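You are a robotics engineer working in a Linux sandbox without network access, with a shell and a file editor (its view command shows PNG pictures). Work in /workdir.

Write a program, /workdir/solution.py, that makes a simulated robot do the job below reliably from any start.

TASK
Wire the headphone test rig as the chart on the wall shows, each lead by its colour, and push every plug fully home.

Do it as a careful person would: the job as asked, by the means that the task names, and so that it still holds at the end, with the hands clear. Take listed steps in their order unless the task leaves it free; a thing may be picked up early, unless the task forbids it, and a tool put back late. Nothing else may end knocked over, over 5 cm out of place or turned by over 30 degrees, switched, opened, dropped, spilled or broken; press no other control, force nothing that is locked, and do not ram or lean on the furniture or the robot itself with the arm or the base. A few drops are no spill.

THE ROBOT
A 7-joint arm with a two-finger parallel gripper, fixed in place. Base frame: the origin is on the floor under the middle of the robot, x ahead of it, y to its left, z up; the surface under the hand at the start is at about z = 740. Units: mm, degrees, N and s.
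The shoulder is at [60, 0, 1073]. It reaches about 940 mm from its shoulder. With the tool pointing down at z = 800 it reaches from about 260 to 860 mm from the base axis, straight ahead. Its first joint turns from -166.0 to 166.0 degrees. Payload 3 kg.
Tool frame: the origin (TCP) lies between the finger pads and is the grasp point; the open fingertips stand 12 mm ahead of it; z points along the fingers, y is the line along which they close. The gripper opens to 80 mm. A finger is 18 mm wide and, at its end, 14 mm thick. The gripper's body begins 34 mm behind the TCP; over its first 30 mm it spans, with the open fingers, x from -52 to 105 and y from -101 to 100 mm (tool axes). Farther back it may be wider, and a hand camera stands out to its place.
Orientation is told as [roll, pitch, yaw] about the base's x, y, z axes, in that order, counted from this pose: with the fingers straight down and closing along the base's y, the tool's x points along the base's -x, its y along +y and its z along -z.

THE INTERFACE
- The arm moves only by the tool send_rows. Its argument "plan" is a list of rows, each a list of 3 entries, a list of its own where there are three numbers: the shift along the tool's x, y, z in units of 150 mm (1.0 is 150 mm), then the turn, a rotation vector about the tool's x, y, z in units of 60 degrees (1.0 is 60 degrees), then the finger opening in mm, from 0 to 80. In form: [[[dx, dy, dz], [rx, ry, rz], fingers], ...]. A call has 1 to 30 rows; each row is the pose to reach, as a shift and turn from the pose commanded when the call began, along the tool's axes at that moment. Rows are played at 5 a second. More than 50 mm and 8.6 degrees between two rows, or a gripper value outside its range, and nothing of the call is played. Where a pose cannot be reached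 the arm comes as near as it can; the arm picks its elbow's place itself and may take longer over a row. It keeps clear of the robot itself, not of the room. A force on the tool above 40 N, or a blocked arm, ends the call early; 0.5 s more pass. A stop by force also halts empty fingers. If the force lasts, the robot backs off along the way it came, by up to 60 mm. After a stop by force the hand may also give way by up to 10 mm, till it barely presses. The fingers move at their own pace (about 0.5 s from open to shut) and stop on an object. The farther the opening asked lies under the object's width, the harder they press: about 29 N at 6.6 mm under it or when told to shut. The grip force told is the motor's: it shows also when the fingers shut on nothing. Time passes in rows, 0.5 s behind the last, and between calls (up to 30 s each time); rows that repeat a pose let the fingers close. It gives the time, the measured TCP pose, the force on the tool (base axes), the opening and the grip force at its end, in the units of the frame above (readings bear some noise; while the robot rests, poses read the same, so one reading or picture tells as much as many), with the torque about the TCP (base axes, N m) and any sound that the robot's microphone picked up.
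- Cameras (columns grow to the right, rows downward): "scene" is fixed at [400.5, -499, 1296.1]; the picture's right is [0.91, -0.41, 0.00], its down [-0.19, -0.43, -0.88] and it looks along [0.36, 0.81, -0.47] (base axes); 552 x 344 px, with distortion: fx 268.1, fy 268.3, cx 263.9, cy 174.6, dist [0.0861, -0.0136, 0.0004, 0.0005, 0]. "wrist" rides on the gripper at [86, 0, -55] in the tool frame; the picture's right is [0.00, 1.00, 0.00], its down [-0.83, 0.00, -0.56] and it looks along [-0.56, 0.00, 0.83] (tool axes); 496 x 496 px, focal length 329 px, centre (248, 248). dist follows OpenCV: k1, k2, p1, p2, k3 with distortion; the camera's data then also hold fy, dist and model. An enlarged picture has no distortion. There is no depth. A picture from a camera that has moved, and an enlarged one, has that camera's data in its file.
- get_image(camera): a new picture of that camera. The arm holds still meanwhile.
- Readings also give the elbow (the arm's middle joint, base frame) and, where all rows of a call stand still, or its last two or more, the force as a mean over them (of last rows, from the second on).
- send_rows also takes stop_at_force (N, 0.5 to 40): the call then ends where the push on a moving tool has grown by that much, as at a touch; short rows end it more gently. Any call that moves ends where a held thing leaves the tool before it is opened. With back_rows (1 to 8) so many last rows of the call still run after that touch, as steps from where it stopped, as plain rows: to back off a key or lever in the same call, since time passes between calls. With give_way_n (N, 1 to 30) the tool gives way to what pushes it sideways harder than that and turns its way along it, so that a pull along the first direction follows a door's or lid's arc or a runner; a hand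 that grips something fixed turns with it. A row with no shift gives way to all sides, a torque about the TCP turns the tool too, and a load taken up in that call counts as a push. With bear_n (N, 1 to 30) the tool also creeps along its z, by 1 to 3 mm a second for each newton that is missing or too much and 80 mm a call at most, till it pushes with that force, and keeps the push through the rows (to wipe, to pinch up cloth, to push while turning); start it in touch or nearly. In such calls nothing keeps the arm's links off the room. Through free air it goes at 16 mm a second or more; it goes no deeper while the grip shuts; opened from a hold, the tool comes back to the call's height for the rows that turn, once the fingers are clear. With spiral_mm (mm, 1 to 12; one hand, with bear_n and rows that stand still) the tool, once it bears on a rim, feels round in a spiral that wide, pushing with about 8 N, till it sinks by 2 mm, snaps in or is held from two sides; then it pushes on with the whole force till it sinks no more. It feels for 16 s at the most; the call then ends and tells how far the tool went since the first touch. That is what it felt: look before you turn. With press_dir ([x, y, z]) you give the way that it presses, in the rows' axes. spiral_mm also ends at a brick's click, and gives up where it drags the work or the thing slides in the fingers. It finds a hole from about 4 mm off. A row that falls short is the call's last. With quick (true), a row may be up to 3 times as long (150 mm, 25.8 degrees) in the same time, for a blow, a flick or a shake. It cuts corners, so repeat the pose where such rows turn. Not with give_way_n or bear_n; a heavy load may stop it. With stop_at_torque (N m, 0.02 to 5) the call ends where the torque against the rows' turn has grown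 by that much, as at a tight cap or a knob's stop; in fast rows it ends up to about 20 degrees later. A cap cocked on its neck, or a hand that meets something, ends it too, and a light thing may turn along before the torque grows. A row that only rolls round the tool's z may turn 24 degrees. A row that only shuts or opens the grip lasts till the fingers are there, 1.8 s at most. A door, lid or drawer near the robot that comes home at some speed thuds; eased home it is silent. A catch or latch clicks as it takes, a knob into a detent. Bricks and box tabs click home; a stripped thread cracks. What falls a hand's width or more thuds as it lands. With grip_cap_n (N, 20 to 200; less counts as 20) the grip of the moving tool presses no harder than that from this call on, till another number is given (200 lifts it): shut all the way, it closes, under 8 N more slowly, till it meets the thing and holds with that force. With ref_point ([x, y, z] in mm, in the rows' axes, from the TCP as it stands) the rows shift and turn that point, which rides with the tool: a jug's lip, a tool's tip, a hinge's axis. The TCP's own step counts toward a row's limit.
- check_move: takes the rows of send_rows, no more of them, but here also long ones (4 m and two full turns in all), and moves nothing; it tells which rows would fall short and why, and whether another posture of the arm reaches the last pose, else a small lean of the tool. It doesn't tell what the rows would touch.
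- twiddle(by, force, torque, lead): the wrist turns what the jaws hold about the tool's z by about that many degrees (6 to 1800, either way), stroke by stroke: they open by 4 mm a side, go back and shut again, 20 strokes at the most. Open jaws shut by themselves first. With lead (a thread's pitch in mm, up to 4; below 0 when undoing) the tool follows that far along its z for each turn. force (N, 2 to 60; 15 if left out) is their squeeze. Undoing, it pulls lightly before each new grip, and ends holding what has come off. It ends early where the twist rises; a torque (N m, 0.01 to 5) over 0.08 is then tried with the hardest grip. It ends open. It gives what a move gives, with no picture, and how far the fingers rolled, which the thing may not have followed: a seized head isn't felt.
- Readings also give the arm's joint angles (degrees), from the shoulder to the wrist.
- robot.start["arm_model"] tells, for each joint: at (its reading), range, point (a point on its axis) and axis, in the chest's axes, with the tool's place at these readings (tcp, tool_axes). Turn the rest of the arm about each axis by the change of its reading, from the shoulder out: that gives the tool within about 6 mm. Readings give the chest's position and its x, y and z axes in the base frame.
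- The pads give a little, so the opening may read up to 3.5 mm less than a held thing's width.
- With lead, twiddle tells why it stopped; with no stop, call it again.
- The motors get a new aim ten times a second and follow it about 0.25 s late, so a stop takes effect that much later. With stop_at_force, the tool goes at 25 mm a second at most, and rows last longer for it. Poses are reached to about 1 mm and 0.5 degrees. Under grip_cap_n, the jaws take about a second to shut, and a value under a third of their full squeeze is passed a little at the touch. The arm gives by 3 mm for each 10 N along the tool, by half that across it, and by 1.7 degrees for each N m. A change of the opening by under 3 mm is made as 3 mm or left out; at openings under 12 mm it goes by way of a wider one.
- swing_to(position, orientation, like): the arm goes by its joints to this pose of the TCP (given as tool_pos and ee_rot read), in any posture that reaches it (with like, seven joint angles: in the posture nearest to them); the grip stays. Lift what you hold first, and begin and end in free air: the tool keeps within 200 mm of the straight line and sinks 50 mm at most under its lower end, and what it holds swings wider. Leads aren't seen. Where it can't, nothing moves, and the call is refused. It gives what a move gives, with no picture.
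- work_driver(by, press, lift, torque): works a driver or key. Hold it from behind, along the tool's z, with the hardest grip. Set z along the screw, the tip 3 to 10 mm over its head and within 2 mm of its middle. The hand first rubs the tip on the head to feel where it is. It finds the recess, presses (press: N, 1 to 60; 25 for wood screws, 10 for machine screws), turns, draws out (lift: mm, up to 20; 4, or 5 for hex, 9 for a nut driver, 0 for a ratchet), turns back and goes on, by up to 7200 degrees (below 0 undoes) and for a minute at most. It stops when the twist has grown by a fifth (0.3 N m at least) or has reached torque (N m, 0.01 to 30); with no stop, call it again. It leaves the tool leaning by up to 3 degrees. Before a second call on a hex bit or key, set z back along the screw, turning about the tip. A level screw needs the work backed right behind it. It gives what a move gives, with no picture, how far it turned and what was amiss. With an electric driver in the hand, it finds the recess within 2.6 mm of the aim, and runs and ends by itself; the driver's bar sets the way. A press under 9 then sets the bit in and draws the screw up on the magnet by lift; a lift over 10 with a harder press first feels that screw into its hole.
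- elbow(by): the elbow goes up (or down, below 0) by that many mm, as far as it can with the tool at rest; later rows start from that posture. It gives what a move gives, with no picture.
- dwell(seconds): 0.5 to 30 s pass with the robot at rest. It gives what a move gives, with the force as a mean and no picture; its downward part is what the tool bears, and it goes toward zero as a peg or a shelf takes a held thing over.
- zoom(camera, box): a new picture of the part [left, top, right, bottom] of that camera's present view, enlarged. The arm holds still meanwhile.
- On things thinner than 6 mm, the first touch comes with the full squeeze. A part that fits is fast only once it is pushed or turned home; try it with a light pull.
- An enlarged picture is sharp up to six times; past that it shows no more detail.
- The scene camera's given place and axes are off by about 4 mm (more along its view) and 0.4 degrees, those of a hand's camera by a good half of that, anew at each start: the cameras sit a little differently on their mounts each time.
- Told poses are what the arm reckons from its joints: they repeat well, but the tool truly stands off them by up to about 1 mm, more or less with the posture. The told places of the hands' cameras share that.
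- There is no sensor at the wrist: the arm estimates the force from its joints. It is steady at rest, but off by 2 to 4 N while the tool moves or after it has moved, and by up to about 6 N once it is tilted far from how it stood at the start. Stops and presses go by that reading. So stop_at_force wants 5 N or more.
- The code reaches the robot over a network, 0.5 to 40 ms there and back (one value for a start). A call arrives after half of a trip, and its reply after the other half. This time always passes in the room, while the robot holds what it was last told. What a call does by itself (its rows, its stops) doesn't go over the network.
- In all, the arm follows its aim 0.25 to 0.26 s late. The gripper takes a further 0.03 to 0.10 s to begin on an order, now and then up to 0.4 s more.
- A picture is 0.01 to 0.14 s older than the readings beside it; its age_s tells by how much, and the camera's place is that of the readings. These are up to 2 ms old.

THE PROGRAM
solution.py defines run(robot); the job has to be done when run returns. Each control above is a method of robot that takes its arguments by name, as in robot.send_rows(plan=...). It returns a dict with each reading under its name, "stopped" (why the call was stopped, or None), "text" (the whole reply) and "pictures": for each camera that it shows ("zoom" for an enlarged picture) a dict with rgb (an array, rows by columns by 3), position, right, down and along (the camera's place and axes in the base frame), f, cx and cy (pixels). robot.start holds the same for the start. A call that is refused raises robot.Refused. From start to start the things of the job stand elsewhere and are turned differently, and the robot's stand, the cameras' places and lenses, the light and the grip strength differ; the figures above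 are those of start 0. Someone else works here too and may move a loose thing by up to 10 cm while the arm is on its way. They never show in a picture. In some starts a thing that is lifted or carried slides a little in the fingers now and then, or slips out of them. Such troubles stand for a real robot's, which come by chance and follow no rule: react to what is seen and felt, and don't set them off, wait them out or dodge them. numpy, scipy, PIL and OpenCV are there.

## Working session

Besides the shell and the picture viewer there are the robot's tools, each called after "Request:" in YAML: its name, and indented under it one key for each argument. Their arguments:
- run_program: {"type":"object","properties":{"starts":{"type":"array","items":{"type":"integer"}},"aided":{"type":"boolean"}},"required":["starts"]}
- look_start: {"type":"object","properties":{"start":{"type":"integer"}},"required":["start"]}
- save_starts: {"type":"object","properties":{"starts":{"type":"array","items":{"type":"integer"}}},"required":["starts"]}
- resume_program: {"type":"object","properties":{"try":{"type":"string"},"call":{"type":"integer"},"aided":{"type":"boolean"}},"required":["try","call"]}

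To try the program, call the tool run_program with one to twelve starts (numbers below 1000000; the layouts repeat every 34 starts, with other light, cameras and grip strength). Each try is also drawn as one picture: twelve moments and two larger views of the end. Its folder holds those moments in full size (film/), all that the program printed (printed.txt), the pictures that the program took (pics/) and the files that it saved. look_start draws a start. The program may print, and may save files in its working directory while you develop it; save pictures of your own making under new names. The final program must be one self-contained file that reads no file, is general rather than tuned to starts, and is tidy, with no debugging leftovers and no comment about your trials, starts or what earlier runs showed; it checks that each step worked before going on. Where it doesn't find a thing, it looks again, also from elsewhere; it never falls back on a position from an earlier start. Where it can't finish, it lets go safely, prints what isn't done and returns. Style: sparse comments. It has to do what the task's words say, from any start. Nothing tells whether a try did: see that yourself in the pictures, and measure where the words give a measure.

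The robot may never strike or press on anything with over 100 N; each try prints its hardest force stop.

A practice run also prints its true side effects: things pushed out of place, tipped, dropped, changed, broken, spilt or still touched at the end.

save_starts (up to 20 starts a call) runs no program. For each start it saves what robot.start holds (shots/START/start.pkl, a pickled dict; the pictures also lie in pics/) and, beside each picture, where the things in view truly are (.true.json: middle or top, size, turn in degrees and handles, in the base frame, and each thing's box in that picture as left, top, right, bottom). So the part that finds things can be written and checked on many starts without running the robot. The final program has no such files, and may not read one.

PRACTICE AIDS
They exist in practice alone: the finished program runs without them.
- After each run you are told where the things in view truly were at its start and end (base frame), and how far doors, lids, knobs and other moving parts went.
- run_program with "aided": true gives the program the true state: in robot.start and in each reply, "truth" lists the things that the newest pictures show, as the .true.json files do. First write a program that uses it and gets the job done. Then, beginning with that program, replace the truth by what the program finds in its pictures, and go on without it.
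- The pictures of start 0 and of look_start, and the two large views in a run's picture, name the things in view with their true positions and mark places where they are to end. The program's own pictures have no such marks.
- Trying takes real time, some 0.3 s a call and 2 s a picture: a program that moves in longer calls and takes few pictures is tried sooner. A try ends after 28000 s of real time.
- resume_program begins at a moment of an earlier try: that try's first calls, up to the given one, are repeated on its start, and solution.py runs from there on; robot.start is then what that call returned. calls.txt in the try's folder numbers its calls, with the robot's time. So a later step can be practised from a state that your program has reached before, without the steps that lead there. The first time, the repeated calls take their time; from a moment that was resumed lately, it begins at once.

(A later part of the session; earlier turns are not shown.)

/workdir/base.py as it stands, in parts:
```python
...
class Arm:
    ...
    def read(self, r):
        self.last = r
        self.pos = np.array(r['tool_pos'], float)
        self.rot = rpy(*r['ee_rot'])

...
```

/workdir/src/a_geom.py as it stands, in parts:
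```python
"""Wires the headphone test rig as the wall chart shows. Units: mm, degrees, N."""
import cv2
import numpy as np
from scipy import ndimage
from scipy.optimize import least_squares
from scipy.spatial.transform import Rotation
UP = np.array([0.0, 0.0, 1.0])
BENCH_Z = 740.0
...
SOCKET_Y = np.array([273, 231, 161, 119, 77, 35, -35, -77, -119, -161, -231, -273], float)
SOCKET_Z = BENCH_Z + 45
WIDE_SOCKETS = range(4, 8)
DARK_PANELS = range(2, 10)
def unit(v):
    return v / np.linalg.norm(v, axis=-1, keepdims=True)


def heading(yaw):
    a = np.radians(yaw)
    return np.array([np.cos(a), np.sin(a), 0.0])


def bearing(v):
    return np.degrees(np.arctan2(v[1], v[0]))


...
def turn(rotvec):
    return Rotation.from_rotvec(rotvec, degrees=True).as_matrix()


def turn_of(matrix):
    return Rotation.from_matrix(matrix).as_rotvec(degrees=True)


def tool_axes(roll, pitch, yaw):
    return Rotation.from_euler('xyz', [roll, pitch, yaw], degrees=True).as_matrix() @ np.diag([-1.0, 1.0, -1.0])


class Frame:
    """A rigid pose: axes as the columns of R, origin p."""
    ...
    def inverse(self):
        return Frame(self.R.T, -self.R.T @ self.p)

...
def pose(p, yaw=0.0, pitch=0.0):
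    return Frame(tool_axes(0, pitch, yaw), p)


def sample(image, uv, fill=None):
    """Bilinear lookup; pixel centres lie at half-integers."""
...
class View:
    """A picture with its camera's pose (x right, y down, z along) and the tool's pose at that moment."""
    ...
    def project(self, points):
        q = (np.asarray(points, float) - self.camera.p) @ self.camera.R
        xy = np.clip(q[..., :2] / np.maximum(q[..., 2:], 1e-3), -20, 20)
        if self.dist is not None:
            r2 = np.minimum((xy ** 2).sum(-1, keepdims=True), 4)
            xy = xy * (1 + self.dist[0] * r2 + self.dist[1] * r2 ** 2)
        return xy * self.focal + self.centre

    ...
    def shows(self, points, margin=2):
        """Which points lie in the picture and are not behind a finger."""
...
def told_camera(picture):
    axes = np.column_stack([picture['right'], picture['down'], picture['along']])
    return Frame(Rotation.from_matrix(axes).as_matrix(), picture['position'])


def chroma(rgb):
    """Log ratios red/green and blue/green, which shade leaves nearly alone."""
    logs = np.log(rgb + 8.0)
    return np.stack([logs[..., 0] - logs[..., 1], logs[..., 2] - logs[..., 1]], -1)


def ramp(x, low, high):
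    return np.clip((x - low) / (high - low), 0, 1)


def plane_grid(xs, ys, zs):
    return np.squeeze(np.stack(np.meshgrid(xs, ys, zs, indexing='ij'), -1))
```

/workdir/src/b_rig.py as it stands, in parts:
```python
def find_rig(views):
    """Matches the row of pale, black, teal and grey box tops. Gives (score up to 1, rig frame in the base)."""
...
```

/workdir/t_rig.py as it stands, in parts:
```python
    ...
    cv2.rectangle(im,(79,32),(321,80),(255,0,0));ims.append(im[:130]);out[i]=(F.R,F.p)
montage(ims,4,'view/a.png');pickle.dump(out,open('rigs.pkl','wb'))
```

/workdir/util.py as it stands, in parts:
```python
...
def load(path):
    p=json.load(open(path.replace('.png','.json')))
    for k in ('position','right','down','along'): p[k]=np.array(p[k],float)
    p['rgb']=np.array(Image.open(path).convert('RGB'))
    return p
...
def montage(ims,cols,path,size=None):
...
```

View /workdir/view/a.png

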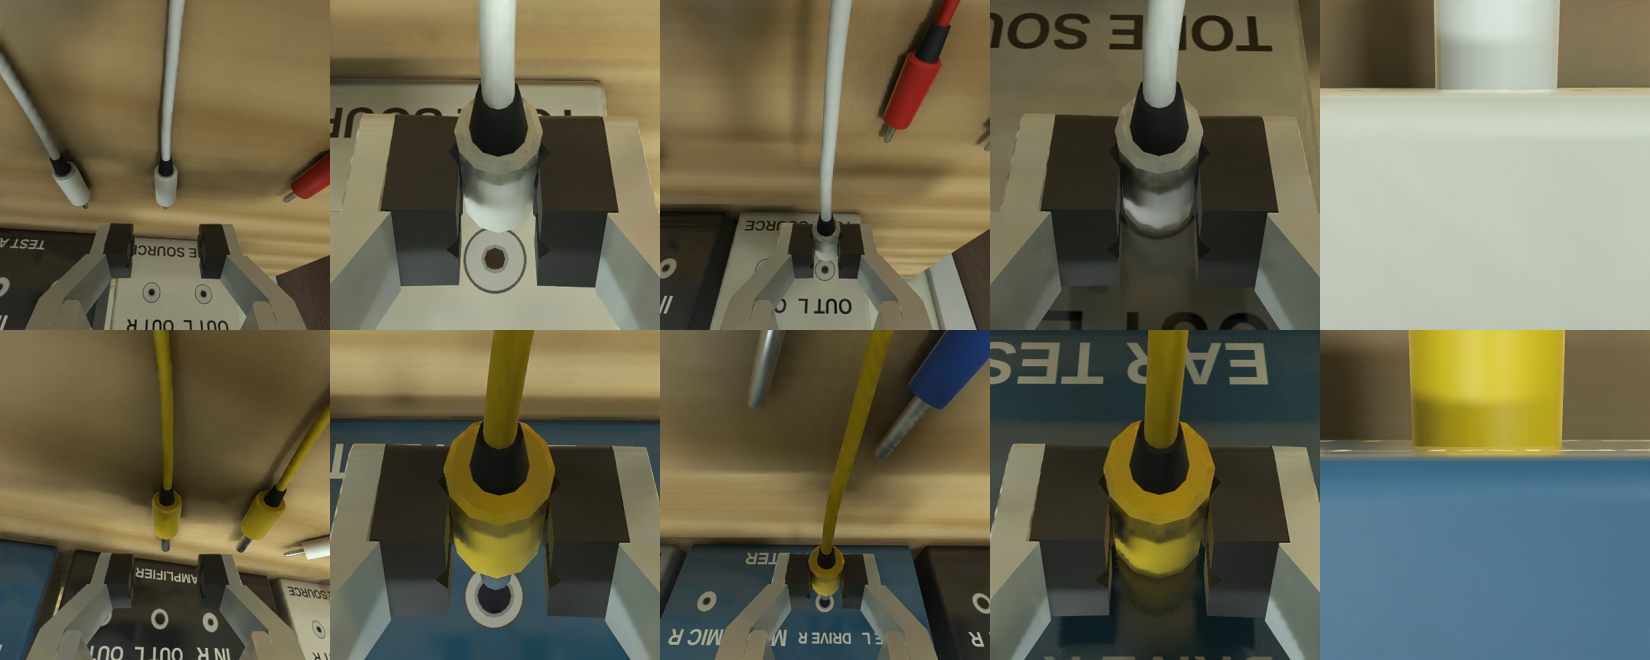

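```bash
cd /workdir && cat > src/c_calib.py <<'EOF'
def pad_lines(gap):
    """Edges of the black finger pads in the tool frame: (start, end, way out of the pad)."""
    lines = []
    for side in (-1, 1):
        inner, outer = side * (gap / 2 + 3), side * (gap / 2 + PAD_THICK)
        short = outer - side * 1.5
        lines += [([9, outer, 10.5], [9, outer, -2.5], [0, side, 0]),
                  ([7, outer, PAD_BACK], [-7, outer, PAD_BACK], [0, side, 0]),
                  ([9, inner, 12], [9, short, 12], [0, 0, 1]),
                  ([-9, inner, PAD_BACK], [-9, short, PAD_BACK], [0, 0, -1])]
    return np.array(lines, float)


def edge_normals(view, points, along, outward):
    uv = view.project(points)
    tangent = unit(view.project(points + 0.05 * along) - uv)
    normal = np.stack([-tangent[..., 1], tangent[..., 0]], -1)
    return uv, normal * np.sign(((view.project(points + 0.05 * outward) - uv) * normal).sum(-1, keepdims=True))


def peak_of(values):
    """Place and height of the highest value along the last axis, finer than a sample."""
    k = np.clip(values.argmax(-1), 1, values.shape[-1] - 2)[..., None]
    a, b, c = (np.take_along_axis(values, k + d, -1)[..., 0] for d in (-1, 0, 1))
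    return k[..., 0] + np.clip((c - a) / np.maximum(2 * (2 * b - a - c), 1e-9), -1, 1), b


def find_pad_edges(view):
    """Gives (points in the tool frame, pixels on their edges, edge normals)."""
    lines = pad_lines(view.gap)
    local = lines[:, :1] + np.linspace(0, 1, 15)[:, None] * (lines[:, 1:2] - lines[:, :1])
    R = view.tool.R
    uv, normal = edge_normals(view, view.tool(local), (lines[:, 1:2] - lines[:, :1]) @ R.T, lines[:, 2:] @ R.T)
    grey = view.rgb.mean(-1)
    logs = np.log(cv2.GaussianBlur(grey, (0, 0), 0.8) + 10)
    steps = np.arange(-3, 3.01, 0.25)
    shifts = plane_grid(np.arange(-20, 21), np.arange(-20, 21), [0])[..., :2].reshape(-1, 1, 1, 2)
    for finger in (slice(0, 4), slice(4, 8)):
        at, n = uv[finger] + shifts, normal[finger]
        contrast = np.minimum(sample(logs, at + 2 * n) - sample(logs, at - 2 * n), 0.5)
        uv[finger] += shifts[contrast.mean((1, 2)).argmax()]
    profile = sample(grey, uv[:, :, None] + steps[:, None] * normal[:, :, None]).mean(1)
    place, strength = peak_of(ndimage.gaussian_filter1d(profile, 3, order=1, mode='nearest'))
    found = uv[:, 7] + (steps[0] + 0.25 * place)[:, None] * normal[:, 7]
    clear = strength > 1.5
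    return local[clear, 7], found[clear], normal[clear, 7]
EOF
cat > t_pad.py <<'EOF'
exec(open('src/a_geom.py').read());exec(open('src/c_calib.py').read())
import pickle
PAD_THICK,PAD_BACK=9.6,-4.0
D=[]
for i in range(24):
    s=pickle.load(open(f'shots/{i}/start.pkl','rb'))
    w=View(s['pictures']['wrist'],tool=Frame(tool_axes(*s['ee_rot']),s['tool_pos']),gap=80)
    D.append((w,find_pad_edges(w),w.camera))
def res(x):
    out=[]
    for i,(w,(P,q,n),c) in enumerate(D):
        d=x[4+6*i:10+6*i];w.camera=c@Frame(turn(d[3:]),d[:3])
        P=P.copy();P[:,1]+=np.sign(P[:,1])*x[0];P[:,2]+=x[1]*(P[:,2]==-4)+x[2]*(P[:,2]==12);P[:,0]*=1+x[3]/9
        out+=[((w.project(w.tool(P))-q)*n).sum(1)/0.2,d/[2,2,2,.3,.3,.3]]
    return np.concatenate(out+[x[3:4]/.01])
r=least_squares(res,np.zeros(4+6*24),loss='soft_l1');x=r.x;print(x[:4]);R=res(x);k=0
for i,(w,(P,q,n),c) in enumerate(D):
    print(i,len(P),x[4+6*i:10+6*i].round(2),(np.abs(R[k:k+len(P)]).max()*.2).round(2),w.tool.inverse()(c.p).round(1),w.tool.inverse()(w.camera.p).round(1));k+=len(P)+6
EOF
python3 t_pad.py
```

```text
[-2.88501626 -1.62835358 -4.27211864  0.15501385]
0 8 [-1.26  4.88  4.35 -0.16 -0.15 -0.38] 0.26 [ 87.6   0.8 -54.9] [ 81.1  -0.5 -54. ]
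1 8 [-0.22 -0.65  2.95  0.04 -0.22  0.09] 0.1 [ 84.4   0.  -55. ] [ 83.3  -0.2 -52.2]
2 8 [ 0.39  1.45  3.77 -0.69 -0.05 -0.3 ] 0.15 [ 85.6  -1.3 -54.9] [ 82.3  -0.9 -52.6]
3 8 [-1.21  0.87  8.3  -0.08 -0.23 -0.2 ] 0.13 [ 84.    0.9 -54.8] [ 78.6  -0.4 -48.5]
4 6 [ 4.32  2.51  2.39 -0.03 -0.02  0.32] 0.13 [ 85.7  -2.2 -54.9] [ 82.3   2.1 -54.3]
5 7 [-1.97  1.09  8.96 -0.22  0.08 -0.06] 0.18 [ 84.2   0.9 -54.9] [ 78.3  -1.1 -48.1]
6 8 [-1.64 -0.27  2.3  -0.07  0.12  0.1 ] 0.27 [ 84.3   1.7 -55.1] [ 83.2   0.1 -53. ]
7 8 [-2.03  0.77  3.11 -0.09 -0.13  0.18] 0.15 [ 84.7   1.4 -54.9] [ 82.3  -0.6 -52.8]
8 7 [ 0.46  0.98  1.45  0.05  0.02 -0.04] 0.11 [ 84.4   0.3 -54.7] [ 82.8   0.8 -54. ]
9 6 [ 1.2   2.21  0.46 -0.1   0.05 -0.06] 0.11 [ 85.2  -1.9 -54.8] [ 83.1  -0.7 -55.7]
10 8 [-0.78  3.05  3.28 -0.2  -0.17  0.07] 0.28 [ 83.8  -0.4 -54.9] [ 79.4  -1.2 -53.9]
11 8 [ 1.29  0.35  7.12  0.02  0.72 -0.36] 0.22 [ 85.3  -2.1 -54.9] [ 81.   -0.8 -49.2]
12 8 [-1.94 -0.78  4.35 -0.36  0.04  0.1 ] 0.18 [ 83.7   0.  -55. ] [ 81.9  -1.9 -51. ]
13 7 [-3.4   3.81  2.3   1.3   0.54  0.65] 2.7 [ 85.9   1.3 -54.6] [ 81.4  -2.1 -54.8]
14 8 [1.4  4.12 5.49 0.11 0.06 0.14] 0.3 [ 87.1  -0.5 -54.8] [ 80.6   0.9 -52.6]
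15 8 [ 1.   -0.62  5.61  0.15 -0.03 -0.02] 0.21 [ 84.7  -1.  -54.9] [ 82.1  -0.  -49.9]
16 8 [ 3.41  0.71  4.09 -0.13  0.    0.07] 0.2 [ 85.6  -1.7 -55. ] [ 82.7   1.7 -52. ]
17 6 [-0.3   0.92 -4.44  0.02 -0.01 -0.07] 0.19 [ 84.   -0.7 -55. ] [ 85.7  -1.  -59.1]
18 7 [-1.97  1.97  0.9   0.13 -0.26  0.15] 0.2 [ 84.9   1.5 -54.6] [ 82.8  -0.4 -55. ]
19 7 [ 1.16  5.54 -0.46  0.23 -0.11 -1.02] 5.11 [ 84.8  -1.2 -54.5] [ 80.5  -0.1 -58. ]
20 6 [ 3.44  2.5   0.43  0.01  0.05 -0.09] 0.09 [ 85.3  -1.9 -55.1] [ 83.    1.6 -56.2]
21 8 [ 4.11  3.53  7.11  0.04 -0.22 -0.02] 0.14 [ 86.8  -1.8 -54.9] [ 79.9   2.3 -51. ]
22 8 [ 0.53  1.03  2.76  0.19  0.2  -0.04] 1.56 [ 84.1  -0.2 -54.9] [ 81.7   0.3 -53.2]
23 8 [2.91 1.23 1.02 0.55 0.01 0.29] 0.28 [ 86.8  -0.7 -54.6] [ 85.2   2.3 -54.4]
```

```bash
cd /workdir && sed -i 's|\[x\[3:4\]/.01\]|[x[3:4]/10]|' t_pad.py && cat >> t_pad.py <<'EOF'
X=x[4:].reshape(-1,6);print(X.mean(0).round(2),X.std(0).round(2))
from util import montage
ims=[]
for i in (0,13,19,22):
    w=D[i][0];im=cv2.resize(w.rgb.astype(np.uint8),None,fx=4,fy=4,interpolation=cv2.INTER_CUBIC)
    for q in D[i][1][1]: cv2.circle(im,tuple((q*4).astype(int)),2,(255,0,0),-1)
    ims.append(np.hstack([im[1300:1760,200:560],im[1300:1760,1420:1780]]))
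montage(ims,2,'view/a.png')
EOF
python3 t_pad.py | cut -c1-62 | paste - - 
```

```text
[-1.02662215 -0.91639105 -3.05718287  0.54802928]	0 8 [-1.28  2.87  1.52 -0.17 -0.15 -0.38] 0.17 [ 87.6   0.8 -5
1 8 [-0.21 -2.77  0.16  0.02 -0.22  0.09] 0.11 [ 84.4   0.  -5	2 8 [ 0.37 -0.52  0.92 -0.63 -0.05 -0.3 ] 0.19 [ 85.6  -1.3 -5
3 8 [-1.22 -1.13  5.69 -0.05 -0.24 -0.2 ] 0.16 [ 84.    0.9 -5	4 6 [ 4.3   0.53 -0.5  -0.    0.02  0.32] 0.12 [ 85.7  -2.2 -5
5 7 [-2.   -0.89  6.35 -0.18  0.08 -0.06] 0.16 [ 84.2   0.9 -5	6 8 [-1.64 -2.36 -0.51 -0.08  0.12  0.1 ] 0.22 [ 84.3   1.7 -5
7 8 [-2.03 -1.28  0.3  -0.09 -0.14  0.18] 0.17 [ 84.7   1.4 -5	8 7 [ 0.5  -1.04 -1.41  0.06  0.02 -0.03] 0.1 [ 84.4   0.3 -54
9 6 [ 1.19  0.19 -2.45 -0.11  0.05 -0.06] 0.12 [ 85.2  -1.9 -5	10 8 [-0.83  1.12  0.49 -0.19 -0.17  0.07] 0.3 [ 83.8  -0.4 -5
11 8 [ 1.17 -1.67  4.42  0.06  0.75 -0.37] 0.2 [ 85.3  -2.1 -5	12 8 [-1.95 -2.85  1.6  -0.35  0.01  0.1 ] 0.25 [ 83.7   0.  -
13 7 [-3.16  1.43 -0.4   1.08  0.44  0.75] 3.14 [ 85.9   1.3 -	14 8 [1.43 2.15 2.69 0.14 0.06 0.14] 0.2 [ 87.1  -0.5 -54.8] [
15 8 [ 0.99 -2.74  2.9   0.14 -0.02 -0.02] 0.22 [ 84.7  -1.  -	16 8 [ 3.45 -1.34  1.29 -0.11  0.01  0.07] 0.18 [ 85.6  -1.7 -
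17 6 [-0.32 -0.94 -7.56  0.09 -0.02 -0.07] 0.18 [ 84.   -0.7 -	18 7 [-1.97 -0.03 -1.99  0.14 -0.27  0.15] 0.18 [ 84.9   1.5 -
19 7 [ 1.14  3.54 -3.35  0.16 -0.1  -1.02] 5.27 [ 84.8  -1.2 -	20 6 [ 3.5   0.5  -2.5   0.01  0.04 -0.07] 0.07 [ 85.3  -1.9 -
21 8 [ 4.1   1.51  4.38  0.05 -0.19 -0.02] 0.14 [ 86.8  -1.8 -	22 8 [ 0.45 -0.89 -0.09  0.25  0.23 -0.05] 1.47 [ 84.1  -0.2 -
23 8 [ 2.99 -0.81 -1.93  0.59  0.02  0.3 ] 0.24 [ 86.8  -0.7 -	[ 0.37 -0.31  0.42  0.03  0.01 -0.02] [2.09 1.71 3.04 0.31 0.2
```

View /workdir/view/a.png

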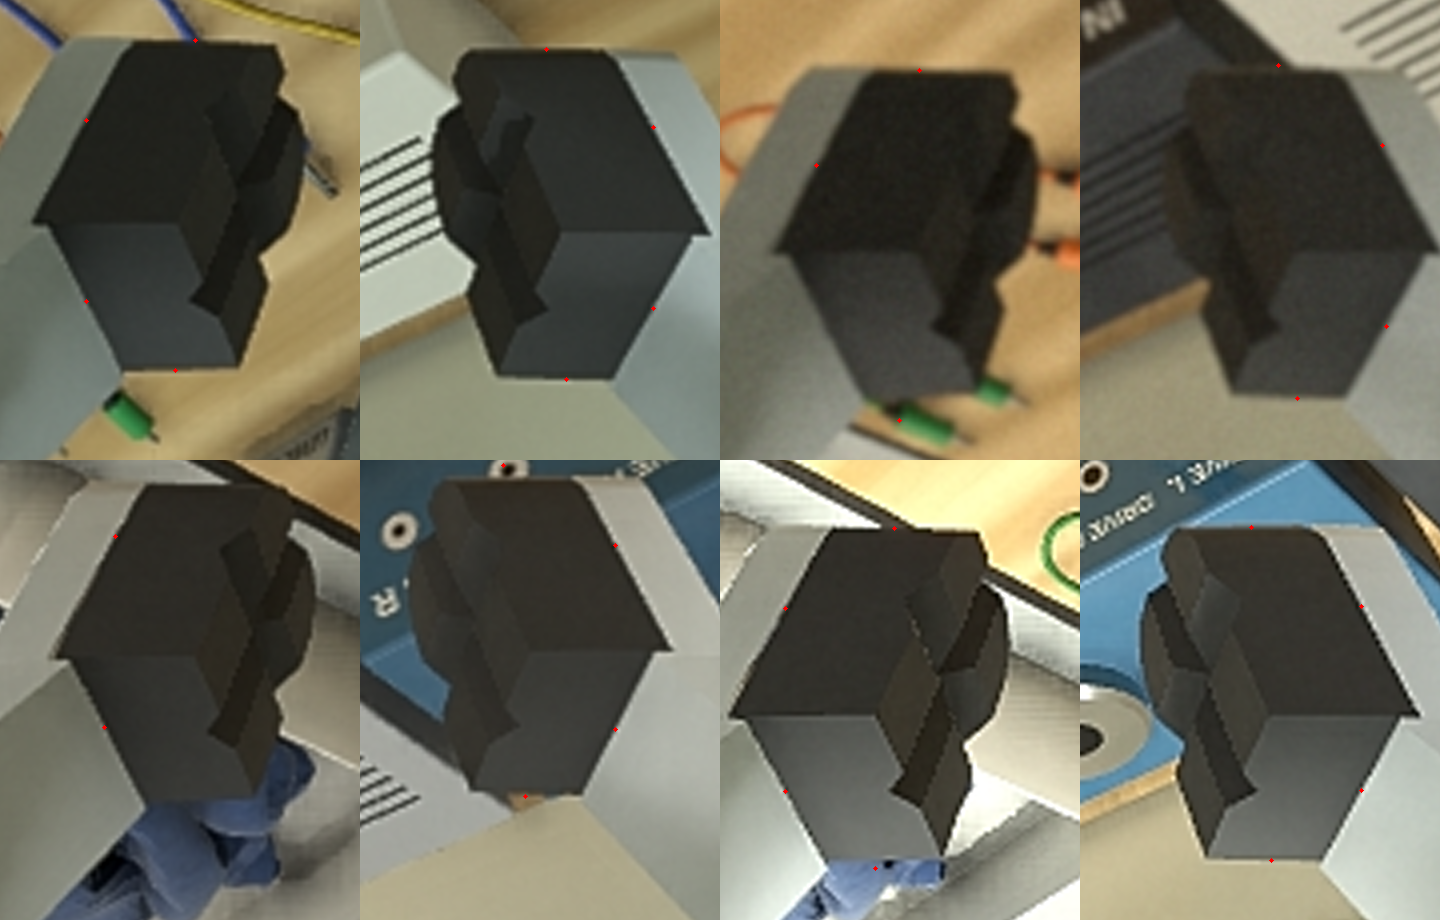

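```bash
cd /workdir && cat > t_col.py <<'EOF'
exec(open('src/a_geom.py').read())
import pickle,json
from PIL import Image
rigs=pickle.load(open('rigs.pkl','rb'))
C={'white':(120,120,120),'red':(255,0,0),'blue':(0,0,255),'yellow':(220,200,0),'green':(0,170,0),'orange':(255,130,0)}
im=np.full((600,1500,3),255,np.uint8);A={}
def put(c,col,ox):
    for a,b in c:
        u,v=int(ox+250+a*200),int(250-b*170)
        if 0<=v<600 and 0<=u<1500: im[v,u]=col
for i in range(24):
    s=pickle.load(open(f'shots/{i}/start.pkl','rb'))
    w=View(s['pictures']['wrist'],tool=Frame(tool_axes(*s['ee_rot']),s['tool_pos']),gap=80)
    g=Frame(*rigs[i])(plane_grid(np.arange(-280,-20,12),np.arange(-350,350,12),[740]).reshape(-1,3));g=g[w.shows(g)]
    rgb=cv2.GaussianBlur(w.rgb,(0,0),.7)
    wc=sample(rgb,w.project(g));m=np.median(wc,0);cw=chroma(wc);c0=np.median(cw,0)
    put(cw,(150,90,150),0);put(cw-c0,(150,90,150),850)
    A.setdefault('wood',[]).append([*c0,m[1]])
    for t in json.load(open(f'shots/{i}/pics/000_wrist.true.json'))['things']:
        if 'plug' in t['name'] and 'box' in t:
            d=heading(t['yaw']+90);c=np.array(t['centre'])-d*(9 if t['size'][0]>13 else 2)
            P=(c+np.linspace(-7,7,8)[:,None,None]*d+np.array([-1,0,1])[:,None]*heading(t['yaw'])).reshape(-1,3)
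            if not w.shows(P).all(): continue
            px=sample(rgb,w.project(P));k=t['name'].split()[0]
            put(chroma(px),C[k],0);put(chroma(px)-c0,C[k],850)
            A.setdefault(k,[]).append([*(np.median(chroma(px),0)-c0),np.median(px.max(1))/m.max()])
for k,v in A.items(): print(k,len(v),np.percentile(v,[3,50,97],axis=0).T.round(2).tolist())
Image.fromarray(cv2.erode(im,np.ones((2,2)))).save('view/a.png')
EOF
python3 t_col.py
```

```text
wood 24 [[0.1, 0.18, 0.21], [-0.46, -0.36, -0.28], [119.59, 150.64, 213.53]]
white 26 [[-0.17, -0.16, -0.1], [0.15, 0.29, 0.31], [0.69, 1.13, 1.33]]
red 14 [[0.65, 0.89, 0.98], [0.02, 0.15, 0.22], [0.81, 0.95, 1.06]]
yellow 38 [[-0.1, -0.02, 0.04], [-1.2, -0.91, -0.55], [0.78, 1.15, 1.33]]
blue 40 [[-0.67, -0.57, -0.24], [0.65, 0.89, 0.95], [0.62, 0.88, 1.12]]
orange 8 [[0.33, 0.41, 0.44], [-0.56, -0.41, -0.29], [0.82, 0.97, 1.28]]
green 34 [[-0.92, -0.73, -0.39], [-0.3, -0.2, -0.1], [0.43, 0.69, 0.84]]
```

View /workdir/view/a.png

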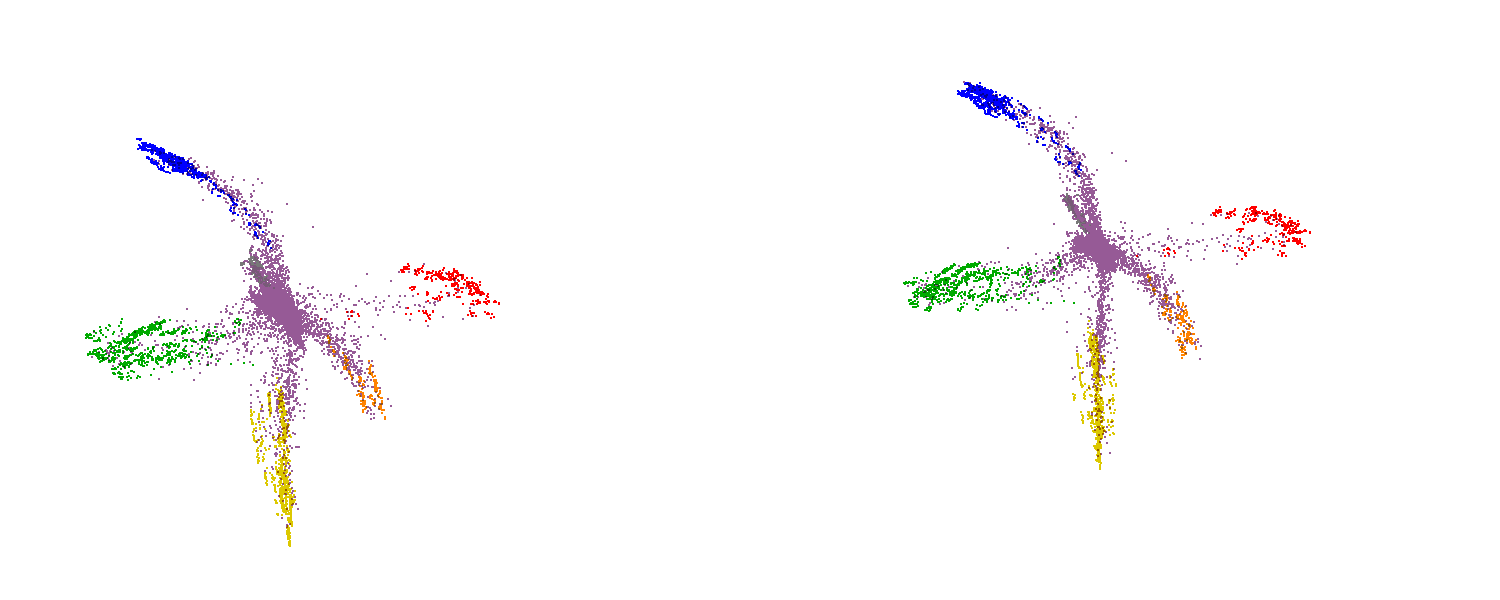

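```bash
cd /workdir && python3 - <<'EOF'
s=open('src/c_calib.py').read()
a=s.index('def pad_lines');b=s.index('def edge_normals')
s=s[:a]+'''PAD_HALF, PAD_THICK, PAD_BACK, PAD_FRONT = 9.55, 8.57, -4.92, 8.94


def pad_lines(gap):
    """Edges of the black finger pads in the tool frame: (start, end, way out of the pad)."""
    x, back, front = PAD_HALF, PAD_BACK, PAD_FRONT
    lines = []
    for side in (-1, 1):
        inner, outer = side * (gap / 2 + 2.5), side * (gap / 2 + PAD_THICK)
        short = outer - side * 1.5
        lines += [([x, outer, front - 1.5], [x, outer, back + 1.5], [0, side, 0]),
                  ([x - 2, outer, back], [2 - x, outer, back], [0, side, 0]),
                  ([x, inner, front], [x, short, front], [0, 0, 1]),
                  ([-x, inner, back], [-x, short, back], [0, 0, -1])]
    return np.array(lines, float)


'''+s[b:]+'''

def ring_template(socket, cell):
    axis = np.arange(-int(8.5 / cell), int(8.5 / cell) + 1) * cell
    r = np.hypot(*np.meshgrid(axis, axis))
    bore = 3.8 if socket in WIDE_SOCKETS else 2.4
    shape = ramp(r, bore - 0.2, bore + 0.6) * ramp(r, 6.7, 6.3)
    if socket not in DARK_PANELS:
        shape += 0.9 * ramp(r, 6.6, 7.0)
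    return cv2.GaussianBlur(shape.astype(np.float32), (0, 0), 1.2)


def ring_scores(view, rig, socket, span, cell):
    """How well a socket's ring matches at places on the panel round it. Gives (scores, places)."""
    template = ring_template(socket, cell)
    edge, half = len(template) // 2, int(span / cell)
    axis = np.arange(-half - edge, half + edge + 1) * cell
    grid = rig(plane_grid([0], SOCKET_Y[socket] + axis, SOCKET_Z + axis))
    scores = cv2.matchTemplate(sample(view.rgb.mean(-1), view.project(grid)), template, cv2.TM_CCOEFF_NORMED)
    whole = cv2.erode(view.shows(grid).astype(np.uint8), np.ones(template.shape, np.uint8))
    inner = (slice(edge, -edge),) * 2
    return scores * whole[inner], grid[inner]


def best_place(scores, places):
    i, j = np.unravel_index(scores.argmax(), scores.shape)
    at = np.array([peak_of(scores[i])[0], peak_of(scores[:, j])[0]]) + 0.5
    return sample(places.astype(np.float32), at).astype(float), scores[i, j]


def align_rig(views, rig):
    """Slides and turns a rough rig frame until its row of sockets falls on the rings seen."""
    tries = plane_grid(np.arange(-30, 31, 2.0), np.arange(-30, 31, 2.0), np.arange(-7, 7.1, 0.5)).reshape(-1, 3)
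    angle = np.radians(tries[:, 2])
    total = np.zeros(len(tries))
    cell, span = 0.7, 63
    for view in views:
        eye = rig.inverse()(view.camera.p)
        for socket, y in enumerate(SOCKET_Y):
            scores = ring_scores(view, rig, socket, span, cell)[0]
            scores = cv2.dilate(ramp(scores, 0.45, 0.8), np.ones((7, 7), np.uint8))
            at = np.column_stack([tries[:, 0] - y * np.sin(angle), tries[:, 1] + y * np.cos(angle), SOCKET_Z + 0 * angle])
            hit = eye + (at - eye) * eye[0] / (eye[0] - at[:, :1]) - [0, y, SOCKET_Z]
            total += sample(cv2.GaussianBlur(scores, (0, 0), 2), hit[:, :0:-1] / cell + len(scores) / 2, fill=0)
    dx, dy, yaw = tries[total.argmax()]
    return rig @ Frame(turn(UP * yaw), (dx, dy, 0))


def calibrate(views, rig):
    """Fits the rig's frame and the hand camera's mounting error to the sockets and the finger pads.

    Gives (rig frame, mounting error, the sockets that were seen where the fit puts them)."""
    told = [view.camera for view in views]
    blend = copy.copy(views[0])
    blend.rgb = np.mean([view.rgb for view in views], 0)
    pads, pad_uv, pad_normal = find_pad_edges(blend)
    views = [copy.copy(view) for view in views]

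    def apply(x):
        error = Frame(turn(x[3:6]), x[:3])
        for view, camera in zip(views + [blend], told + told[:1]):
            view.camera = camera @ error
        return rig @ Frame(turn(UP * x[9]), x[6:9]), error

    def misfit(x, rings):
        frame = apply(x)[0]
        parts = [x / [2, 2, 3, 0.3, 0.3, 0.3, 20, 20, 1.0, 5],
                 ((blend.project(blend.tool(pads)) - pad_uv) * pad_normal).sum(1) / 0.3]
        parts += [(view.project(frame(socket_place(socket))) - uv) / 0.5 for view, socket, uv in rings]
        return np.concatenate(parts)

    x = least_squares(misfit, np.zeros(10), args=([],), loss='soft_l1').x
    apply(x)
    rig = align_rig(views, rig)
    for span in (8, 4):
        frame, rings = apply(x)[0], []
        for view in views:
            for socket in range(12):
                place, score = best_place(*ring_scores(view, frame, socket, span, 0.5))
                if score > 0.65:
                    rings.append((view, socket, view.project(place)))
        x = least_squares(misfit, x, args=(rings,), loss='soft_l1', f_scale=2).x
    frame, error = apply(x)
    seen = {socket for view, socket, uv in rings if np.abs(view.project(frame(socket_place(socket))) - uv).max() < 2}
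    trace('calibrate', x.round(2), len(rings), misfit(x, rings)[10 + len(pads):].std() * 0.5, misfit(x, rings)[10:10 + len(pads)].round(1))
    return frame, error, seen


def socket_place(socket):
    return np.array([0.0, SOCKET_Y[socket], SOCKET_Z])
'''
open('src/c_calib.py','w').write(s)
s=open('src/a_geom.py').read()
s=s.replace('import cv2\n','import copy\n\nimport cv2\n').replace('import least_squares','import least_squares, linear_sum_assignment')
open('src/a_geom.py','w').write(s)
EOF
cat > src/g_arm.py <<'EOF'
class Blocked(Exception):
    """A move through free air met something or fell short."""


class Arm:
    """Moves the tool and takes pictures, both in the rig's frame once that is known."""

    def __init__(self, robot):
        self.robot = robot
        self.rig = Frame()
        self.reading = robot.start
        self.gap = 80.0
        self.aim = self.tool
        self.mount = self.tool.inverse() @ told_camera(robot.start['pictures']['wrist'])
        self.mount_error = Frame()
        model = robot.start['arm_model']
        shoulder, elbow, wrist = np.array(model['point'])[[1, 3, 5]]
        hand = np.array(model['tool_axes']) @ (np.array(model['tcp']) - wrist)
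        self.shoulder = shoulder + robot.start['chest position']
        self.length = np.linalg.norm(elbow - shoulder) + np.linalg.norm(wrist - elbow)
        self.wrist_offset, self.hand_length = np.hypot(hand[0], hand[1]), hand[2]

    @property
    def tool(self):
        return self.rig.inverse() @ Frame(tool_axes(*self.reading['ee_rot']), self.reading['tool_pos'])

    @property
    def force(self):
        return np.array(self.reading['force']) @ self.rig.R

    def set_rig(self, rig):
        self.aim = rig.inverse() @ self.rig @ self.aim
        self.rig = rig

    def spare_reach(self, tool):
        """By how much the arm could still stretch at this pose."""
        axis = tool.R[:, 2]
        v = tool.p - self.hand_length * axis - self.rig.inverse()(self.shoulder)
        along = v @ axis
        return self.length - np.hypot(np.linalg.norm(v - along * axis) - self.wrist_offset, along)

    def path(self, stations, step):
        poses, last = [], self.aim
        for goal in stations:
            shift, spin = goal.p - last.p, turn_of(goal.R @ last.R.T)
            count = int(max(np.linalg.norm(shift) / step, np.linalg.norm(spin) / 8)) + 1
            poses += [Frame(turn(spin * k) @ last.R, last.p + shift * k) for k in np.arange(1, count + 1) / count]
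            last = goal
        return poses

    def play(self, poses, **options):
        """Sends the poses as rows. Tells whether all of them were played."""
        for first in range(0, len(poses), 30):
            batch = poses[first:first + 30]
            rows = [self.aim.inverse() @ goal for goal in batch]
            plan = [[(row.p / 150).tolist(), (turn_of(row.R) / 60).tolist(), float(self.gap)] for row in rows]
            self.reading = self.robot.send_rows(plan=plan, **options)
            self.aim = batch[-1]
            if self.reading['stopped']:
                self.aim = self.tool
                return False
        return True

    def go(self, *stations, gap=None, step=40.0, rest=0, **options):
        """A move through free air."""
        self.gap = self.gap if gap is None else gap
        goal = stations[-1]
        done = self.play(self.path(stations, step) + [goal] * rest, **options)
        shift, spin = self.tool.p - goal.p, turn_of(self.tool.R @ goal.R.T)
        # The robot's own aim isn't told; with no load it is where the tool stands, give or take some friction.
        trust = 0.3 if np.linalg.norm(shift) < 1.3 and np.linalg.norm(spin) < 0.6 else 1.0
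        self.aim = Frame(turn(spin * trust) @ goal.R, goal.p + shift * trust)
        if not done or np.linalg.norm(shift) > 12:
            raise Blocked(self.reading['stopped'] or 'the pose is out of reach')

    def view_of(self, picture):
        told = self.rig.inverse() @ told_camera(picture)
        return View(picture, told @ self.mount_error, told @ self.mount.inverse(), self.reading['finger_gap'])

    def look(self):
        return self.view_of(self.robot.get_image(camera='wrist')['pictures']['wrist'])

    def zoom(self, box):
        return self.view_of(self.robot.zoom(camera='wrist', box=[int(v) for v in box])['pictures']['zoom'])

    def viewpoint(self, target, distance, slant, yaw=0.0):
        """A pose that shows the target clear of the fingers, from `slant` off the vertical or as near as reach allows."""
        for slant in np.arange(slant, slant + 50, 6):
            a = np.radians(slant)
            eye = np.asarray(target) - distance * (np.sin(a) * heading(yaw) - np.cos(a) * UP)
            R = tool_axes(0, 26 - slant, yaw)
            tool = Frame(R, eye - R @ self.mount.p)
            if self.spare_reach(tool) > 25:
                break
        return tool
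EOF
cat > src/z_test.py <<'EOF'
def trace(*a): print(*a)

def run(robot):
    import pickle
    arm = Arm(robot)
    score, rig = find_rig([arm.view_of(robot.start['pictures']['wrist']), View(robot.start['pictures']['scene'])])
    arm.set_rig(rig)
    views = []
    for y in (190, 0, -190):
        arm.go(arm.viewpoint([0, y, SOCKET_Z], 250, 48), rest=2)
        views.append(arm.look()); print(arm.tool.p.round(), arm.reading['joint angles'])
    arm.go(pose([-130, 0, 1010], 0, -42), rest=2)
    views.append(arm.look()); print(arm.tool.p.round(), arm.reading['joint angles'])
    for y in (-250, 0, 250):
        arm.go(arm.viewpoint([-120, y, BENCH_Z], 330, 0), rest=2)
        views.append(arm.look()); print(arm.tool.p.round(), arm.reading['joint angles'], round(arm.spare_reach(arm.tool)))
    frame, error, seen = calibrate(views[:4], Frame())
    print(score, seen, (rig @ frame).p.round(1), bearing((rig @ frame).R[:, 0]))
EOF
cat > build.sh <<'EOF'
#!/bin/bash
cd /workdir; : > solution.py
for f in src/[a-y]_*.py ${1:-src/z_test.py}; do cat $f >> solution.py; printf '\n\n' >> solution.py; done
python3 -m py_compile solution.py; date
EOF
chmod +x build.sh; ./build.sh
```

```text
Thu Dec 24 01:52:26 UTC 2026
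```

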